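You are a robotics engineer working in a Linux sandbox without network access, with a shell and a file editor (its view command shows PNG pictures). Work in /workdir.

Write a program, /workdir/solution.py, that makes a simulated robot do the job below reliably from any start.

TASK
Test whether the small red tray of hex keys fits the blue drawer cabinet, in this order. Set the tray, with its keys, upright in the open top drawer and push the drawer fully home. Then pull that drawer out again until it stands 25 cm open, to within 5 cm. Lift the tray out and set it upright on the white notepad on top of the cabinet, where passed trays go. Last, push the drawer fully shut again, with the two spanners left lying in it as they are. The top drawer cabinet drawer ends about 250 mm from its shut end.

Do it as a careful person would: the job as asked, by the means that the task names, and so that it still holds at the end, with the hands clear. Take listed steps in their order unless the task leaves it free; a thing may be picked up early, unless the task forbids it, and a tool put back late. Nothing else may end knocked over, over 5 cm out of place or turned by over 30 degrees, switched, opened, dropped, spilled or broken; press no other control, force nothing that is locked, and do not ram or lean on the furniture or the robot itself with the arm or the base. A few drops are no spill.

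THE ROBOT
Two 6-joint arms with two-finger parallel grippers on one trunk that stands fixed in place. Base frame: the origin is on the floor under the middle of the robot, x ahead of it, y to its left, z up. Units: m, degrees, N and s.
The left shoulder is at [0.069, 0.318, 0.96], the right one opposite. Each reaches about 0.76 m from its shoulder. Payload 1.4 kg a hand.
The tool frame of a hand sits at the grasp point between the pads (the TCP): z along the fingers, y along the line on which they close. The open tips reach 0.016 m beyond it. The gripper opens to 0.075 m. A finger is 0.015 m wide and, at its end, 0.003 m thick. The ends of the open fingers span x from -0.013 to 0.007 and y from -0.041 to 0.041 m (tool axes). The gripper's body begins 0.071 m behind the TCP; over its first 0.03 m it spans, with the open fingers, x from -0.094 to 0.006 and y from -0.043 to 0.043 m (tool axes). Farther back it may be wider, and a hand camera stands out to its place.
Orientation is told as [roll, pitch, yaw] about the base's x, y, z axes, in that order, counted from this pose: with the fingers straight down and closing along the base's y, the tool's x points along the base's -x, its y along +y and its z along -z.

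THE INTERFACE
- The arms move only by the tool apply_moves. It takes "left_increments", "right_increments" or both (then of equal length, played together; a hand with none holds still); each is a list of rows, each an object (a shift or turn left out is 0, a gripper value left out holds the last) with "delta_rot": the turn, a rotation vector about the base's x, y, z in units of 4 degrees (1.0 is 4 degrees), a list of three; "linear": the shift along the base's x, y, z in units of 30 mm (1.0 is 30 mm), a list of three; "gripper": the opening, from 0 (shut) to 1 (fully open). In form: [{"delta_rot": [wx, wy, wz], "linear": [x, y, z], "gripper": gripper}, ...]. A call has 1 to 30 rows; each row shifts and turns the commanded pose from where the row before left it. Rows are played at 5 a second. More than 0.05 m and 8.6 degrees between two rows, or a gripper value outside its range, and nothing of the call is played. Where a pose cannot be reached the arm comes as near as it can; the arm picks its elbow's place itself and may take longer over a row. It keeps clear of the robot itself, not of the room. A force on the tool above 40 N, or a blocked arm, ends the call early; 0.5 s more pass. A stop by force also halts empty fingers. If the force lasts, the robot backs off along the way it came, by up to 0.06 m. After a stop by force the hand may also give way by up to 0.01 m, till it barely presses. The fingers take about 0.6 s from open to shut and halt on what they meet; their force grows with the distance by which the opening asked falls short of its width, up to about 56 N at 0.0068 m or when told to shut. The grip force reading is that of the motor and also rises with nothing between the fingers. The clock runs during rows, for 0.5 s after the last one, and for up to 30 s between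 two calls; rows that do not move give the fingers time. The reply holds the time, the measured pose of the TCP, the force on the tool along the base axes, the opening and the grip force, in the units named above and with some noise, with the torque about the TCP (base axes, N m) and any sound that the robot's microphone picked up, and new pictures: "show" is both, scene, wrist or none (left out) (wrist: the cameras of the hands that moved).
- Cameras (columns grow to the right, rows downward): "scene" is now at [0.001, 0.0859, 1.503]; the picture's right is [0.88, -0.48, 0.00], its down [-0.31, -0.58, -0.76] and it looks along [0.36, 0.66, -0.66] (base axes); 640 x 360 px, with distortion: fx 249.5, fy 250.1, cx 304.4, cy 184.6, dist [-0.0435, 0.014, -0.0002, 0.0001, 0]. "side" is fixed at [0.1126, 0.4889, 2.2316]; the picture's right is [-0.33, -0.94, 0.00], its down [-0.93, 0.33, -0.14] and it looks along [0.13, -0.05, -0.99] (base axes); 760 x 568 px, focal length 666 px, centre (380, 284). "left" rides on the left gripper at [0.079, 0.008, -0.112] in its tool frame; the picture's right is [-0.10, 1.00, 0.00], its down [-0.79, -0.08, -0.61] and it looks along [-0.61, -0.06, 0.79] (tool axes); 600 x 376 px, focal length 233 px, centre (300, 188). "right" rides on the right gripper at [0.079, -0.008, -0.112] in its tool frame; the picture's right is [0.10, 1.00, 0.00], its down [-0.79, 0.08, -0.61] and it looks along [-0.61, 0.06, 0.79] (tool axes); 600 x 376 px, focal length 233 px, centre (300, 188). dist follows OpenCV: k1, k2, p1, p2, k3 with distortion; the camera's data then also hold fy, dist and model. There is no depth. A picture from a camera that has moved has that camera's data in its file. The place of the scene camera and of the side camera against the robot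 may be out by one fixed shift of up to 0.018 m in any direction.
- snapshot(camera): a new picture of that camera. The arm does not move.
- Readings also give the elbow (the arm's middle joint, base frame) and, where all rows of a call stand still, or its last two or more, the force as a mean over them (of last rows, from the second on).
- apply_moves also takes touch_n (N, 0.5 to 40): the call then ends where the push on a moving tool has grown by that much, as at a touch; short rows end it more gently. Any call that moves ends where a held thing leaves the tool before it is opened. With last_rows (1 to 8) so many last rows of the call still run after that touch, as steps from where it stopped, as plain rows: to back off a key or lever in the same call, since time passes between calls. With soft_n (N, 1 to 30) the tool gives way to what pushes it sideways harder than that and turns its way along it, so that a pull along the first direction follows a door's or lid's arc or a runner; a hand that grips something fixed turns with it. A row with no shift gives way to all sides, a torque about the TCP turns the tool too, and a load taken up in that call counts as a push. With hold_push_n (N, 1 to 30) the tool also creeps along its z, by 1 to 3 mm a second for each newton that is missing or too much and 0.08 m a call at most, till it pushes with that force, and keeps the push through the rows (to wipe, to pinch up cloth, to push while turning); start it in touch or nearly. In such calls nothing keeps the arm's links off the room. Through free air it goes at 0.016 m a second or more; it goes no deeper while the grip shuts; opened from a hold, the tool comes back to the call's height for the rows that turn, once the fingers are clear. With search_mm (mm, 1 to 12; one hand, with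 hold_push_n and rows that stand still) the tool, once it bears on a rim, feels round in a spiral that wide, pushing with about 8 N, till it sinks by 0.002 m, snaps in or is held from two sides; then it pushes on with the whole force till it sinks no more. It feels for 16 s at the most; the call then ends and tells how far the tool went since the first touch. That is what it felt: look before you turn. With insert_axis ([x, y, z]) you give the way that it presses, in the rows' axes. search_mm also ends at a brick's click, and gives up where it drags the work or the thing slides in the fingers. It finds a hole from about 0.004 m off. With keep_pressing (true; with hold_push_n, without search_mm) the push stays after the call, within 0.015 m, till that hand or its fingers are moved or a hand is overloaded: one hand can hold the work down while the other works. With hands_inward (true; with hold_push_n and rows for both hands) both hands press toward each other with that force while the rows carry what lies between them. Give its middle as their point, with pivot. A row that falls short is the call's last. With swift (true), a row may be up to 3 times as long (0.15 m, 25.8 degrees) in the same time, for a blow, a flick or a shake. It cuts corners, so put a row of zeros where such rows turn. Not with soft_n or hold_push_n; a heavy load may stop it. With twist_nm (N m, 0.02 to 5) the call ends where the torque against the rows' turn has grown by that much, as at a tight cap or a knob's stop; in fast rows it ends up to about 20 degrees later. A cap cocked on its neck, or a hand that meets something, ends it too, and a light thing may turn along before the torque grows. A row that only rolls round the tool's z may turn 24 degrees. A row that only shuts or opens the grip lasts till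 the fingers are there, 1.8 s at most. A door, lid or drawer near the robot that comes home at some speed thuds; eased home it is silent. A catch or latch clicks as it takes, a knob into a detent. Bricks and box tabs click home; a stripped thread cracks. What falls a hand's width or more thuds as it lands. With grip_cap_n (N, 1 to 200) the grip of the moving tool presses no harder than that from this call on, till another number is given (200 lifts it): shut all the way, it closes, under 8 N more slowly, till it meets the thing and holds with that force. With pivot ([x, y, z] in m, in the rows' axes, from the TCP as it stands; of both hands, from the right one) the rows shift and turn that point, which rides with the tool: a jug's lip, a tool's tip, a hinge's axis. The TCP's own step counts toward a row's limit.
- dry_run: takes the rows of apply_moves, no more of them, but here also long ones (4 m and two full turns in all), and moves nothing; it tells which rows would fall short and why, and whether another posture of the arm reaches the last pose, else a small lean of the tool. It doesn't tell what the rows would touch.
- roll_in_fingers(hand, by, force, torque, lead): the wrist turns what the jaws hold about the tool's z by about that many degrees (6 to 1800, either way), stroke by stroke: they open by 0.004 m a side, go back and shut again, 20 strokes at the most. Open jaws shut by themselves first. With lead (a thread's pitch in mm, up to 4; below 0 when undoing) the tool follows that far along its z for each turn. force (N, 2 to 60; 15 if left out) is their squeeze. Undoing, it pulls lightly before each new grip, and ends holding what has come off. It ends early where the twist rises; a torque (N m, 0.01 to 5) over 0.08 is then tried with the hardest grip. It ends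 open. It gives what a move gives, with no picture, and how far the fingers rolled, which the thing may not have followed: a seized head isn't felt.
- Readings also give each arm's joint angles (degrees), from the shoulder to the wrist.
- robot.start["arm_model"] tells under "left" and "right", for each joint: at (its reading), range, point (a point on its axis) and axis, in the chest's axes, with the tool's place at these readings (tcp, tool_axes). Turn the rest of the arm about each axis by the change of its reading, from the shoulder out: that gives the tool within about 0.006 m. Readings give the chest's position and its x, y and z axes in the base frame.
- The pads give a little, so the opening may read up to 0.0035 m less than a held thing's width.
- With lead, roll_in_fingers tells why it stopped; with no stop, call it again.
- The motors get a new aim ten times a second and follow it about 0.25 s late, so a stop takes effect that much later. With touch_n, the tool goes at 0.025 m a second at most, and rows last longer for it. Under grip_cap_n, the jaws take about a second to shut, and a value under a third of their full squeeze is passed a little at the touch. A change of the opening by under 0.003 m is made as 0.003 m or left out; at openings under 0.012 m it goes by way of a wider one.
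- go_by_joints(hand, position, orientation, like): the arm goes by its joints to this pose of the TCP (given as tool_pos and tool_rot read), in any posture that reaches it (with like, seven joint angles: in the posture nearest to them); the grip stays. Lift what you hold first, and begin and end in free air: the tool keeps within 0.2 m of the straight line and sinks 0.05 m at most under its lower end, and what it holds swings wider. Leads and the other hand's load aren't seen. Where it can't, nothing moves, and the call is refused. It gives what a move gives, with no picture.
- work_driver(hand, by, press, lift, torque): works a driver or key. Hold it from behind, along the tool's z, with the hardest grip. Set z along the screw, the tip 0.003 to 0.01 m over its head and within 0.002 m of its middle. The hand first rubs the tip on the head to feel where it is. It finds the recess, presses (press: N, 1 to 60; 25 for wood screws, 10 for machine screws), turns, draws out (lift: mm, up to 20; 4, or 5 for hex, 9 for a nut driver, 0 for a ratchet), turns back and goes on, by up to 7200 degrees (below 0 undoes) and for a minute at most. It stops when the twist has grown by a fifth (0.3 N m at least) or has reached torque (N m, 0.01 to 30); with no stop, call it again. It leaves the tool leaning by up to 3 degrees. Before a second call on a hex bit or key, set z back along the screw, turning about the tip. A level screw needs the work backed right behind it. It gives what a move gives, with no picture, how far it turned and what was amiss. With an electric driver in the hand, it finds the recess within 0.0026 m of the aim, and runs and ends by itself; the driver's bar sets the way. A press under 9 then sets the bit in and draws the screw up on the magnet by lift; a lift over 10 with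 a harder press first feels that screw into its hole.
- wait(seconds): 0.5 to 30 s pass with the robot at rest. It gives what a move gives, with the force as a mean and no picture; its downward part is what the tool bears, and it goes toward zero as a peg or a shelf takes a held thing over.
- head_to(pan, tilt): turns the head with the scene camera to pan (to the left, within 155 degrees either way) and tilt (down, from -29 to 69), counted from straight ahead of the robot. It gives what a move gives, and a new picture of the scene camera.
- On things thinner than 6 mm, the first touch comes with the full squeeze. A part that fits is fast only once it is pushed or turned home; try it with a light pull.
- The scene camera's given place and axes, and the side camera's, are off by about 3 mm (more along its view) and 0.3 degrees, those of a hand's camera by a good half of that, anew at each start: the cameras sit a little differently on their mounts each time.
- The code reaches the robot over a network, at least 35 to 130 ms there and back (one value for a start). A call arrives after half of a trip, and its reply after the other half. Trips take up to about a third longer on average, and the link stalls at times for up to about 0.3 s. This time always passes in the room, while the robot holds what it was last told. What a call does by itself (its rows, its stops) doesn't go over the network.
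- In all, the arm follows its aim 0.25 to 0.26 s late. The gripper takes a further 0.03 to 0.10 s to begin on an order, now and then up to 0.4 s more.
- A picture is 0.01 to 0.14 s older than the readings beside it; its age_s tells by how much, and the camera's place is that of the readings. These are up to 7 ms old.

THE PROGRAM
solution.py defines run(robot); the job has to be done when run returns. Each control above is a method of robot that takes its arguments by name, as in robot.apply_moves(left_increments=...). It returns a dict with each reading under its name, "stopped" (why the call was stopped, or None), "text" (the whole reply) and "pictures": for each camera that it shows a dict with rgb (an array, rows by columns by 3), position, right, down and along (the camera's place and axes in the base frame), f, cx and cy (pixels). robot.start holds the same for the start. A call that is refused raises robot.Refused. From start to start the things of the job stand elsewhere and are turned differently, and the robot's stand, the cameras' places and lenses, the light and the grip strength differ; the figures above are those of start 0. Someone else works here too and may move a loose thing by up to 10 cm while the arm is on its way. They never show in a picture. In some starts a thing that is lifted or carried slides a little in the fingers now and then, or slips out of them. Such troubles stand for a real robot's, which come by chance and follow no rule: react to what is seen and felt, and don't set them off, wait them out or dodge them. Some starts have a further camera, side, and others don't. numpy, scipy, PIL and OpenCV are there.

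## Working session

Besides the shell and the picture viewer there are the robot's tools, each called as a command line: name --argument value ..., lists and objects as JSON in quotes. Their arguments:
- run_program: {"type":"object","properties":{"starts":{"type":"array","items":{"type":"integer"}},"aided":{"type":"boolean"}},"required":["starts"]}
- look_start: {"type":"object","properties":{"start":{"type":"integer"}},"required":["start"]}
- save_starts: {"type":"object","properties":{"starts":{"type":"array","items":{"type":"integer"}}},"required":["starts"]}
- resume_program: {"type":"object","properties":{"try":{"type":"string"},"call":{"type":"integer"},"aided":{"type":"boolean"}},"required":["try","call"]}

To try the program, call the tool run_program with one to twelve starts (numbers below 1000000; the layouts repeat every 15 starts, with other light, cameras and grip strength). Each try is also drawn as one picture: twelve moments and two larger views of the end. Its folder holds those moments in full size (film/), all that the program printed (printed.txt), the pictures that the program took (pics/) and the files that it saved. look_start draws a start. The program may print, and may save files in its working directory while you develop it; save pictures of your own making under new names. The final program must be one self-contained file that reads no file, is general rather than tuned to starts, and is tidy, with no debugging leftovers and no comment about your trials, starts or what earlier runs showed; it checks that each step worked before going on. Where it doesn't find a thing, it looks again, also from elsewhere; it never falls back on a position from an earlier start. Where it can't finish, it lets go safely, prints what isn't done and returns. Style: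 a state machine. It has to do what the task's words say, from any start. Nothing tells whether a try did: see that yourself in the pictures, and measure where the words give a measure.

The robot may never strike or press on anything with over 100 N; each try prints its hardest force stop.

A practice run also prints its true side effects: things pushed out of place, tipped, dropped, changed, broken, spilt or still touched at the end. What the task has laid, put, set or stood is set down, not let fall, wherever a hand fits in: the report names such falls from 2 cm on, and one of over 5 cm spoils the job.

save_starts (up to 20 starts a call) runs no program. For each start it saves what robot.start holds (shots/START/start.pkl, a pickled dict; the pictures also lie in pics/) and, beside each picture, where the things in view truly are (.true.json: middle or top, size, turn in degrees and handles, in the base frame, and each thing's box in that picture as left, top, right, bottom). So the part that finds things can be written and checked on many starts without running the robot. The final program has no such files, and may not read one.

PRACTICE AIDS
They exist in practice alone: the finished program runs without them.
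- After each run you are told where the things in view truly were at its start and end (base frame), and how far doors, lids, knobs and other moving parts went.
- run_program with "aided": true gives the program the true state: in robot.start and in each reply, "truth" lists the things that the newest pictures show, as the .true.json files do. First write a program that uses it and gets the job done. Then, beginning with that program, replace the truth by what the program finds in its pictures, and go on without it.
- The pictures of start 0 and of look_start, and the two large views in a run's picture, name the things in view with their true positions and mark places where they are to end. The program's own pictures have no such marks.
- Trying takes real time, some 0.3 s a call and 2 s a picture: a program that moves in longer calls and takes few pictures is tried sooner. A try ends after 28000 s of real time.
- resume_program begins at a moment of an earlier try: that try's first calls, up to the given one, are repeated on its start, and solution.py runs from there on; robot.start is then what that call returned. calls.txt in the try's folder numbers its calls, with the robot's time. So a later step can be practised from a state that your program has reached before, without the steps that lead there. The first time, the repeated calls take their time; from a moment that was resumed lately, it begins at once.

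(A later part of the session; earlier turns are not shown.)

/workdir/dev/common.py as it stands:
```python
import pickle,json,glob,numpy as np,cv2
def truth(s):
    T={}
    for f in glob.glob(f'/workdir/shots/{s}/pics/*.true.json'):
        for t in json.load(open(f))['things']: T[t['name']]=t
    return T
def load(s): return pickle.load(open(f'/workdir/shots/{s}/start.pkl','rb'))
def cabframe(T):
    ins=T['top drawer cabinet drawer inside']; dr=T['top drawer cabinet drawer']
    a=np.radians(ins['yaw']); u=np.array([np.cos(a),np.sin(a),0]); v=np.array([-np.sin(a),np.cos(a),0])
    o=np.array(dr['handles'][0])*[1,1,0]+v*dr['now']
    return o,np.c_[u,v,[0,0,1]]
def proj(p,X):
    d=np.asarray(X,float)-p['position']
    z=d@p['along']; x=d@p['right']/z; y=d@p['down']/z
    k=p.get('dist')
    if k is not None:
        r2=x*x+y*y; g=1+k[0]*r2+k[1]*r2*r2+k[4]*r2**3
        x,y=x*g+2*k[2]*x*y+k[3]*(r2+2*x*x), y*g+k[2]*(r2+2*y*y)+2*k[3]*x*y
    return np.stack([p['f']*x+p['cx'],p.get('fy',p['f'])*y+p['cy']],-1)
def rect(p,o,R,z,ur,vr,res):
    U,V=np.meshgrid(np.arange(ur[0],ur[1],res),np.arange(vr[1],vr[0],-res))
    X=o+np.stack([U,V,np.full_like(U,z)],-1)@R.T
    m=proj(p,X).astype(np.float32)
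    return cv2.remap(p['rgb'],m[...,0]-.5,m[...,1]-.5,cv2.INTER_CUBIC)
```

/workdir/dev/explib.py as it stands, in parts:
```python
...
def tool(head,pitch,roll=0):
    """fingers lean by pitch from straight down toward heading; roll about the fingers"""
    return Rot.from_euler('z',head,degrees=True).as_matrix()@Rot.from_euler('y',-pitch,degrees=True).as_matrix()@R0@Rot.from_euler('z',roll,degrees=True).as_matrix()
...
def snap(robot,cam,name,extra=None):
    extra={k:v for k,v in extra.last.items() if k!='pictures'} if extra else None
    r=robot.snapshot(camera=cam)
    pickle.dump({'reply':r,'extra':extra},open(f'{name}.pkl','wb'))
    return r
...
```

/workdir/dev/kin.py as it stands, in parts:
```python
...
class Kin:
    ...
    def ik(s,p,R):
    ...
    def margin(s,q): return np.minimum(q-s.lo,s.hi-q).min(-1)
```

View /workdir/dev/z.png

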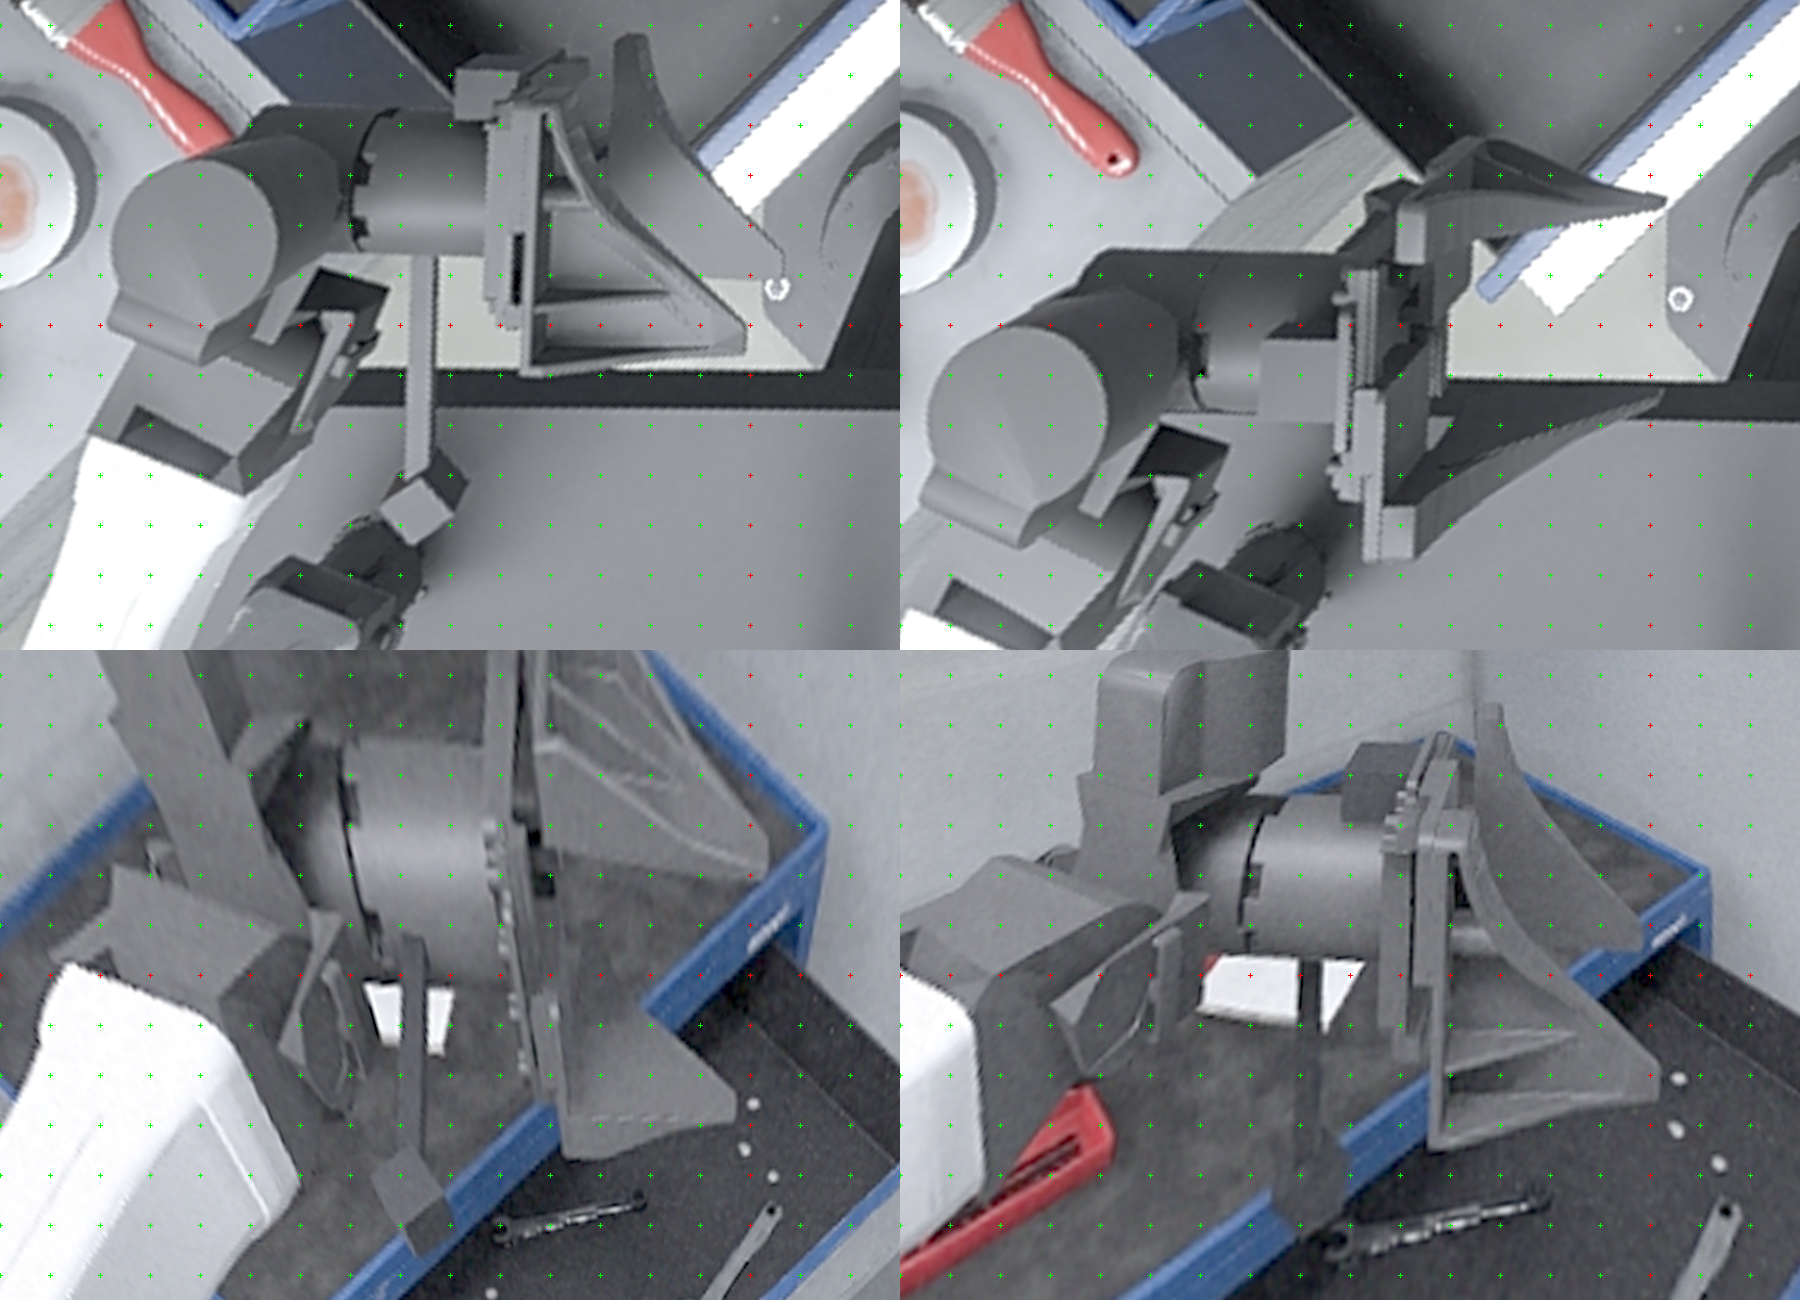

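```bash
cd /workdir; cat > dev/reach.py <<'E'
import sys; sys.path.insert(0,'dev')
from common import *; from kin import *; from explib import tool
np.set_printoptions(precision=3,suppress=True,linewidth=200)
for s in [0,1,2,3,4,5,6,7,8,9,10,11,12,14]:
    T=truth(s);o,C=cabframe(T);yaw=T['top drawer cabinet drawer inside']['yaw']
    k=Kin('left' if s==0 else 'right')
    tr=np.array(T['hex key tray']['centre']);tr[2]=0.976
    pd=np.array(T['notepad']['centre']);pd[2]=0.986
    out=f'{s:2d} trayD {np.linalg.norm((tr-k.base)[:2]):.3f} '
    for name,off,hd in(('A0',[0,0],180),('A2',[.025,0],180),('A4',[.045,0],180),('C',[.058,-0.0],90),('A-',[-.025,0],0)):
        res=[]
        for th in (0,20,30,40,50):
            q,sl=k.ik(tr+C[:,:2]@off,tool(yaw+hd,th));q2,sl2=k.ik(tr+C[:,:2]@off+[0,0,.04],tool(yaw+hd,th))
            res.append(f'{sl*1000:.0f}'+('!' if min(k.margin(q),k.margin(q2))<2 else ''))
        out+=f'| {name} '+' '.join(res)
    print(out)
    d=(pd-k.base)[:2];D=np.linalg.norm(d);hd=np.degrees(np.arctan2(d[1],d[0]));e=np.r_[d/D,0]
    print('      padD %.3f'%D,'rel yaw',(T['notepad']['yaw']-hd)%180,'slack with 45mm end grip',[int(1000*k.ik(pd-0.05*e,tool(hd,th))[1]) for th in(30,40,45,50,55,60)])
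E
python3 dev/reach.py
```

```text
 0 trayD 0.538 | A0 -64! -64! -65! -67! -70!| A2 -62! -66! -69! -73! -78!| A4 -62! -68! -73! -78! -84!| C -103! -28! 13 56 98| A- -62! -68! -72! -77! -83!
      padD 0.642 rel yaw 21.050015589674388 slack with 45mm end grip [-36, 5, 27, 48, 68, 88]
 1 trayD 0.524 | A0 -74! -29! -5! 19! 45| A2 -60! -18! 5! 28 51| A4 -49! -9! 12! 33 56| C -54! 9! 43 79 116| A- -39! -89! -112! -134! -154!
      padD 0.715 rel yaw 6.953519009836981 slack with 45mm end grip [-102, -59, -38, -17, 2, 21]
 2 trayD 0.467 | A0 -22! 19! 41 63 86| A2 -8! 29! 49 69 90| A4 2! 37! 55 73 92| C -7! 57 91 128 166| A- 10! -36! -58! -78! -97!
      padD 0.640 rel yaw 95.88668057873103 slack with 45mm end grip [-34, 8, 29, 50, 70, 90]
 3 trayD 0.505 | A0 -58! -11! 14! 41 68| A2 -43! 1! 25! 50 76| A4 -32! 10! 33 56 81| C -34! 26! 59 94 129| A- -22! -74! -98! -120! -141!
      padD 0.760 rel yaw 173.47229063720283 slack with 45mm end grip [-143, -100, -79, -59, -39, -20]
 4 trayD 0.593 | A0 -134! -93! -72! -50 -27| A2 -121! -83! -63! -43! -22| A4 -111! -75! -57! -38! -18| C -122! -53! -17 21 60| A- -103! -147! -169! -190! -209!
      padD 0.713 rel yaw 145.5733594631768 slack with 45mm end grip [-100, -57, -36, -15, 4, 23]
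 5 trayD 0.509 | A0 -66! -10! 20! 51 84| A2 -48! 5! 34 64 95| A4 -35! 16! 44 73 103| C -28! 25! 54 83 114| A- -23! -82! -110! -134! -156!
      padD 0.724 rel yaw 1.209123185809176 slack with 45mm end grip [-110, -68, -47, -26, -6, 13]
 6 trayD 0.512 | A0 -60! -22! -2! 19! 40| A2 -47! -12! 6! 24! 44| A4 -38! -6! 11! 28 45| C -50! 17! 54 92 131| A- -30! -73! -94! -114! -132!
      padD 0.760 rel yaw 119.24615166692922 slack with 45mm end grip [-143, -100, -79, -59, -39, -20]
 7 trayD 0.585 | A0 -127! -86! -64! -42 -19| A2 -113! -75! -55! -34! -13| A4 -103! -67! -48! -29! -9| C -113! -46! -9 29 67| A- -95! -140! -162! -183! -202!
      padD 0.723 rel yaw 50.51260346588816 slack with 45mm end grip [-109, -67, -46, -25, -5, 13]
 8 trayD 0.489 | A0 -47! 6! 35 65 96| A2 -31! 20! 48 76 106| A4 -18! 31! 57 84 113| C -13! 41 71 102 134| A- -6! -63! -90! -114! -135!
      padD 0.665 rel yaw 136.79395122078006 slack with 45mm end grip [-57, -14, 6, 27, 47, 67]
 9 trayD 0.576 | A0 -117! -80! -60! -40! -19| A2 -105! -71! -52! -34! -15| A4 -96! -64! -47! -30! -13!| C -109! -40! -2 37 76| A- -88! -130! -151! -171! -189!
      padD 0.763 rel yaw 13.344399558451016 slack with 45mm end grip [-146, -103, -82, -62, -42, -23]
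10 trayD 0.513 | A0 -64! -19! 5! 31 57| A2 -50! -7! 16! 39 63| A4 -39! 2! 23! 45 68| C -43! 19! 53 88 125| A- -29! -79! -103! -125! -145!
      padD 0.651 rel yaw 143.69956045964489 slack with 45mm end grip [-45, -2, 18, 39, 60, 80]
11 trayD 0.556 | A0 -102! -59! -37! -13 11| A2 -88! -48! -27! -5! 17| A4 -78! -40! -20! 0! 21| C -86! -20! 16 53 91| A- -69! -116! -139! -160! -179!
      padD 0.700 rel yaw 55.79809127028328 slack with 45mm end grip [-88, -46, -25, -4, 15, 35]
12 trayD 0.537 | A0 -82! -45! -26! -6! 14| A2 -70! -36! -18! -1! 18!| A4 -61! -30! -13! 3! 19!| C -74! -6! 32 70 110| A- -53! -95! -115! -135! -153!
      padD 0.721 rel yaw 84.13010235415598 slack with 45mm end grip [-107, -65, -44, -23, -3, 15]
14 trayD 0.546 | A0 -93! -49! -26! -3 22| A2 -79! -38! -17! 5! 28| A4 -68! -30! -10! 11! 32| C -75! -10! 25 62 99| A- -59! -107! -130! -151! -171!
      padD 0.736 rel yaw 141.61582694325654 slack with 45mm end grip [-121, -79, -58, -37, -17, 1]
```

```bash
cd /workdir; cat > dev/fitdims.py <<'E'
import sys; sys.path.insert(0,'/workdir/dev')
from common import *
from scipy.spatial.transform import Rotation as Rot
from scipy.optimize import least_squares
from scipy.ndimage import map_coordinates, gaussian_filter1d
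np.set_printoptions(precision=4,suppress=True,linewidth=200)
D0=dict(W=.338,vf=.031,vb=.49,rimz=.975,rimt=.008,matf=.040,beam=.93,fw=.313,fz=.926,fb=.822,ft=.013,fv=.030,rw=.29,rz=.921,rv=-.004,lip=.901)
def model(D,T,o,C):
    g=0.25;B=[]
    def add(lo,hi,c,fr=(o,C)): B.append((np.array(lo),np.array(hi),c,fr))
    W=D['W'];t=D['rimt']
    add([-W,D['vf'],D['beam']],[W,D['vb'],.9599],'blue')
    add([-W,D['vf'],.1],[-D['fw']-.003,D['vb'],D['beam']],'blue');add([D['fw']+.003,D['vf'],.1],[W,D['vb'],D['beam']],'blue')
    add([-W,D['vf'],.1],[W,D['vb'],.82],'blue')
    add([-W+t,D['matf'],.95],[W-t,D['vb']-t,.96],'dark')
    add([-W,D['vf'],.95],[-W+t,D['vb'],D['rimz']],'blue');add([W-t,D['vf'],.95],[W,D['vb'],D['rimz']],'blue');add([-W,D['vb']-t,.95],[W,D['vb'],D['rimz']],'blue')
    add([-D['fw'],D['fv']-g,D['fb']],[D['fw'],D['fv']+D['ft']-g,D['fz']],'blue')
    add([-D['rw'],D['rv']-g,D['rz']-.003],[D['rw'],D['fv']-g,D['rz']],'metal');add([-D['rw'],D['rv']-g,D['lip']],[D['rw'],D['rv']+.003-g,D['rz']],'metal')
    add([-.305,D['fv']+D['ft']-g,.825],[.305,.21,.837],'dark')
    add([-.305,D['fv']+D['ft']-g,.825],[-.3,.21,.91],'dark');add([.3,D['fv']+D['ft']-g,.825],[.305,.21,.91],'dark')
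    for n,c in(('hex key tray','red'),('notepad','white')):
        x=T[n];h=np.array(x['size'])/2
        add(-h,h,c,(np.array(x['centre']),Rot.from_euler('z',x['yaw'],degrees=True).as_matrix()))
    return B
def cast(B,p,d):
    best=np.full(len(d),np.inf);col=np.full(len(d),'none',object)
    for lo,hi,c,(o,R) in B:
        q=(p-o)@R;e=d@R;e=np.where(abs(e)<1e-9,1e-9,e)
        a=(lo-q)/e;b=(hi-q)/e;tn=np.minimum(a,b).max(1);tf=np.maximum(a,b).min(1)
        hit=(tn<tf)&(tn>0)&(tn<best);best[hit]=tn[hit];col[hit]=c
    return best,col
def pts(B,idx,fr):
    lo=np.array([b[0] for b in B])[idx];hi=np.array([b[1] for b in B])[idx];o=np.array([b[3][0] for b in B])[idx];R=np.array([b[3][1] for b in B])[idx]
    return o+np.einsum('nij,nj->ni',R,lo+fr*(hi-lo))
def cam(p,x):
    q=dict(p);Q=Rot.from_rotvec(x[3:]).as_matrix();q['position']=p['position']+x[:3]
    for k in('right','down','along'):q[k]=Q@p[k]
    return q
def maps(rgb):
    im=rgb.astype(np.float32);im/=np.median((im+8)/(im.mean(2,keepdims=True)+8),axis=(0,1))
    R,G,B=im.transpose(2,0,1)
    return {'blue':np.maximum(B-R,0),'red':np.maximum(R-G,0),'white':np.minimum(R,255)*1.0,'metal':R}
def edges(B,p,M,L):
    I=[];F=[];Tn=[]
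    for i,(lo,hi,c,(o,R)) in enumerate(B):
        for ax in range(3):
            n=max(2,int((hi-lo)[ax]/.012))
            for a in(0,1):
                for b in(0,1):
                    f=np.zeros((n,3));f[:,ax]=(np.arange(n)+.5)/n;f[:,(ax+1)%3]=a;f[:,(ax+2)%3]=b
                    I+=[i]*n;F.append(f);Tn.append(np.tile(R[:,ax],(n,1)))
    I=np.array(I);F=np.vstack(F);Tn=np.vstack(Tn);X=pts(B,I,F);d=X-p['position'];r=np.linalg.norm(d,axis=1);d/=r[:,None]
    n3=np.cross(d,Tn);n3/=np.linalg.norm(n3,axis=1)[:,None]
    e=.0003
    t1,c1=cast(B,p['position'],d+e*n3);t2,c2=cast(B,p['position'],d-e*n3)
    _,c3=cast(B,p['position'],d+n3*2.5/p['f']);_,c4=cast(B,p['position'],d-n3*2.5/p['f'])
    vis=(abs(np.minimum(t1,t2)-r)<.002)&(c1!=c2)&(c1==c3)&(c2==c4)&(X[:,2]>.85)
    px=proj(p,X);n2=proj(p,X+n3*.001)-px;n2/=np.linalg.norm(n2,axis=1)[:,None]
    h,w=p['rgb'].shape[:2];vis&=(px[:,0]>8)&(px[:,0]<w-8)&(px[:,1]>8)&(px[:,1]<h-8)
    out=[];used=np.zeros(len(X),bool)
    for c in('red','white','blue','metal'):
        m=vis&~used&((c1==c)|(c2==c));used|=m
        n=n2[m]*np.where(c2[m]==c,1,-1)[:,None];s=np.arange(-L-2,L+2.01,.25)
        Q=px[m][:,None]+s[None,:,None]*n[:,None]
        pr=map_coordinates(M[c],[Q[...,1]-.5,Q[...,0]-.5],order=1,mode='nearest')
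        g=-gaussian_filter1d(pr,3,axis=1,order=1)*4
        k=(g*np.exp(-.5*(s/L)**2)).argmax(1);ok=g[np.arange(len(k)),k]>8
        out.append((I[m][ok],F[m][ok],(px[m]+s[k][:,None]*n)[ok],n[ok]))
    return [np.concatenate(z) for z in zip(*out)]
V=[]
for s in [0,1,2,3,4,5,6,7,8,9,10,11,12,14,15,16,17,18,19,20,21,22,23,24,25,26,27,29]:
    d=load(s);T=truth(s);o,C=cabframe(T)
    for c in('side','scene'): V.append(dict(s=s,c=c,p=d['pictures'][c],T=T,o=o,C=C,x=np.zeros(6),M=maps(d['pictures'][c]['rgb'])))
D=dict(D0);K=list(D)
def res(v,D,x):
    I,F,Q,n=v['e'];return ((proj(cam(v['p'],x),pts(model(D,v['T'],v['o'],v['C']),I,F))-Q)*n).sum(1)
for it,L in enumerate((12,8,5,3,3,2,2,2,2)):
    H=np.eye(len(K))/.005**2;b=-np.array([D[k]-D0[k] for k in K])/.005**2;rs=[]
    for v in V:
        v['e']=edges(model(D,v['T'],v['o'],v['C']),cam(v['p'],v['x']),v['M'],L)
        pr=np.array([.01]*3+[.006]*3)
        r=least_squares(lambda x:np.r_[res(v,D,x)/max(.5,L/5),x/pr],v['x'],loss='cauchy',x_scale=pr);v['x']=r.x
        r0=res(v,D,v['x']);w=1/(1+(r0/.7)**2);rs.append(r0)
        Jx=np.array([(res(v,D,v['x']+1e-5*e)-r0)/1e-5 for e in np.eye(6)]).T
        Jd=np.array([(res(v,{**D,k:D[k]+1e-5},v['x'])-r0)/1e-5 for k in K]).T
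        A=Jx.T@(Jx*w[:,None])+np.diag(1/pr**2);Bm=Jx.T@(Jd*w[:,None])
        H+=Jd.T@(Jd*w[:,None])-Bm.T@np.linalg.solve(A,Bm);b-=Jd.T@(w*r0)
    if it>1:
        for k,z in zip(K,np.linalg.solve(H,b)):D[k]+=z
    print(L,np.median(abs(np.concatenate(rs))),{k:round(float(z),4) for k,z in D.items()})
for v in V[:28]: print(v['s'],v['c'],v['x'][:3]*1000,np.degrees(v['x'][3:]))
E
time python3 dev/fitdims.py
```

```text
12 0.4801168423657425 {'W': 0.338, 'vf': 0.031, 'vb': 0.49, 'rimz': 0.975, 'rimt': 0.008, 'matf': 0.04, 'beam': 0.93, 'fw': 0.313, 'fz': 0.926, 'fb': 0.822, 'ft': 0.013, 'fv': 0.03, 'rw': 0.29, 'rz': 0.921, 'rv': -0.004, 'lip': 0.901}
8 0.46405681041093827 {'W': 0.338, 'vf': 0.031, 'vb': 0.49, 'rimz': 0.975, 'rimt': 0.008, 'matf': 0.04, 'beam': 0.93, 'fw': 0.313, 'fz': 0.926, 'fb': 0.822, 'ft': 0.013, 'fv': 0.03, 'rw': 0.29, 'rz': 0.921, 'rv': -0.004, 'lip': 0.901}
5 0.45833856068535594 {'W': 0.34, 'vf': 0.0317, 'vb': 0.491, 'rimz': 0.9712, 'rimt': 0.0084, 'matf': 0.0407, 'beam': 0.9268, 'fw': 0.3158, 'fz': 0.9224, 'fb': 0.8223, 'ft': 0.013, 'fv': 0.0312, 'rw': 0.2913, 'rz': 0.9195, 'rv': -0.0032, 'lip': 0.8928}
3 0.16836364039068208 {'W': 0.3402, 'vf': 0.0323, 'vb': 0.4909, 'rimz': 0.9705, 'rimt': 0.0085, 'matf': 0.0413, 'beam': 0.9261, 'fw': 0.3164, 'fz': 0.9213, 'fb': 0.8219, 'ft': 0.0131, 'fv': 0.032, 'rw': 0.2916, 'rz': 0.919, 'rv': -0.0026, 'lip': 0.8918}
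3 0.16041367189517958 {'W': 0.3402, 'vf': 0.0325, 'vb': 0.4908, 'rimz': 0.9703, 'rimt': 0.0085, 'matf': 0.0415, 'beam': 0.9258, 'fw': 0.3167, 'fz': 0.9205, 'fb': 0.8216, 'ft': 0.0133, 'fv': 0.0323, 'rw': 0.2918, 'rz': 0.9187, 'rv': -0.0023, 'lip': 0.891}
2 0.14576859117579255 {'W': 0.3402, 'vf': 0.0327, 'vb': 0.4908, 'rimz': 0.9702, 'rimt': 0.0085, 'matf': 0.0417, 'beam': 0.9256, 'fw': 0.3168, 'fz': 0.9202, 'fb': 0.8213, 'ft': 0.0133, 'fv': 0.0324, 'rw': 0.2919, 'rz': 0.9185, 'rv': -0.0022, 'lip': 0.8909}
2 0.15495647992626238 {'W': 0.3402, 'vf': 0.0327, 'vb': 0.4909, 'rimz': 0.9701, 'rimt': 0.0085, 'matf': 0.0418, 'beam': 0.9255, 'fw': 0.3169, 'fz': 0.9199, 'fb': 0.8213, 'ft': 0.0134, 'fv': 0.0324, 'rw': 0.292, 'rz': 0.9184, 'rv': -0.0021, 'lip': 0.8907}
2 0.19751835899501896 {'W': 0.3402, 'vf': 0.0327, 'vb': 0.4909, 'rimz': 0.9701, 'rimt': 0.0085, 'matf': 0.0418, 'beam': 0.9254, 'fw': 0.317, 'fz': 0.9198, 'fb': 0.8213, 'ft': 0.0134, 'fv': 0.0324, 'rw': 0.2921, 'rz': 0.9183, 'rv': -0.0021, 'lip': 0.8905}
2 0.22088217676994348 {'W': 0.3402, 'vf': 0.0327, 'vb': 0.4909, 'rimz': 0.9701, 'rimt': 0.0085, 'matf': 0.0418, 'beam': 0.9254, 'fw': 0.3171, 'fz': 0.9197, 'fb': 0.8212, 'ft': 0.0135, 'fv': 0.0324, 'rw': 0.2921, 'rz': 0.9182, 'rv': -0.0021, 'lip': 0.8904}
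0 side [-19.6154   3.4976   3.9511] [-0.1402 -0.259  -0.0923]
0 scene [-14.6604  -5.0546 -10.7429] [ 0.2285 -0.4558 -0.0687]
1 side [ 0.3182 10.663  -3.4184] [-0.3397  0.055  -0.1855]
1 scene [-1.8822 13.1966 -7.5097] [-0.4854 -0.3202  0.1329]
2 side [-13.3206 -10.4571  -3.2797] [ 0.3752 -0.4887  0.0176]
2 scene [-17.8284   0.0833  -1.5826] [-0.6439 -0.2528  0.0539]
3 side [-14.0868  -9.912   -0.329 ] [ 0.5056 -0.119   0.1285]
3 scene [-19.7363   1.0534  -4.5914] [-0.4374 -0.3944  0.0192]
4 side [-6.069  19.6245 -6.8345] [-0.3305 -0.4294 -0.1106]
4 scene [-6.995  14.0761 -8.9488] [-0.4866 -0.5245 -0.2395]
5 side [-9.7163 -0.4801 -4.781 ] [ 0.2212 -0.3813  0.1505]
5 scene [-16.5141  11.5097  -5.4917] [-0.3711 -0.2878  0.0298]
6 side [8.5331 3.0132 0.4064] [ 0.0159 -0.3864 -0.1029]
6 scene [-4.2284 10.7171 -3.9084] [-0.4856 -0.2846 -0.0087]
7 side [ 6.7332  4.6412 -5.2855] [ 0.0664 -0.1548  0.1435]
7 scene [ -5.5123   9.4168 -10.9047] [-0.5095 -0.6418 -0.0544]
8 side [ -8.9767 -12.3246  -0.2507] [ 0.2831 -0.4442 -0.0506]
8 scene [-15.591   -7.315   -3.6828] [-0.3657 -0.6189  0.1648]
9 side [-7.1571  4.5046 -2.0649] [-0.4116 -0.0092  0.0784]
9 scene [-6.0303 12.2007 -5.7789] [-0.9361  0.4775 -0.1954]
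10 side [3.8361 9.859  1.9124] [ 0.0317 -0.2492 -0.1161]
10 scene [-2.133  11.8    -7.9044] [-0.5729 -0.416   0.4924]
11 side [ -2.7311 -11.6671  -2.9474] [ 0.2128 -0.3739  0.2277]
11 scene [-8.0423 -2.9001 -8.7947] [-0.5001 -0.3797  0.1831]
12 side [ 7.8159 -5.5792  1.0179] [-0.1412  0.1059 -0.1581]
12 scene [  1.2286  -0.5338 -11.3024] [-0.4053 -0.6282 -0.1356]
14 side [ 3.2034 -8.2805  0.9349] [-0.038  -0.0542  0.0429]
14 scene [-2.7911 -0.6436 -9.7765] [-0.2235 -0.5683  0.3116]
real	0m27.768s
user	0m26.439s
sys	0m0.944s
```

```bash
cd /workdir; python3 - <<'E'
import sys; sys.path.insert(0,'dev')
from common import *
ims=[]
for s,z in ((6,.91),(10,.91)):
    d=load(s)
    im=rect(d['pictures']['side'],np.zeros(3),np.eye(3),z,(-.35,.6),(-.9,.6),0.0015)[...,::-1].copy()
    for u in np.arange(-.3,.6,.1):
        for v in np.arange(-.8,.6,.1): cv2.drawMarker(im,(int(round((u+.35)/.0015)),int(round((.6-v)/.0015))),(0,0,255) if abs(u)<1e-6 or abs(v)<1e-6 else (0,255,0),0,7)
    ims.append(im); print(d['pictures']['side']['position'])
cv2.imwrite('dev/z.png',np.hstack(ims))
E
```

```text
[ 0.5647 -0.188   1.992 ]
[ 0.4918 -0.0897  1.9312]
```

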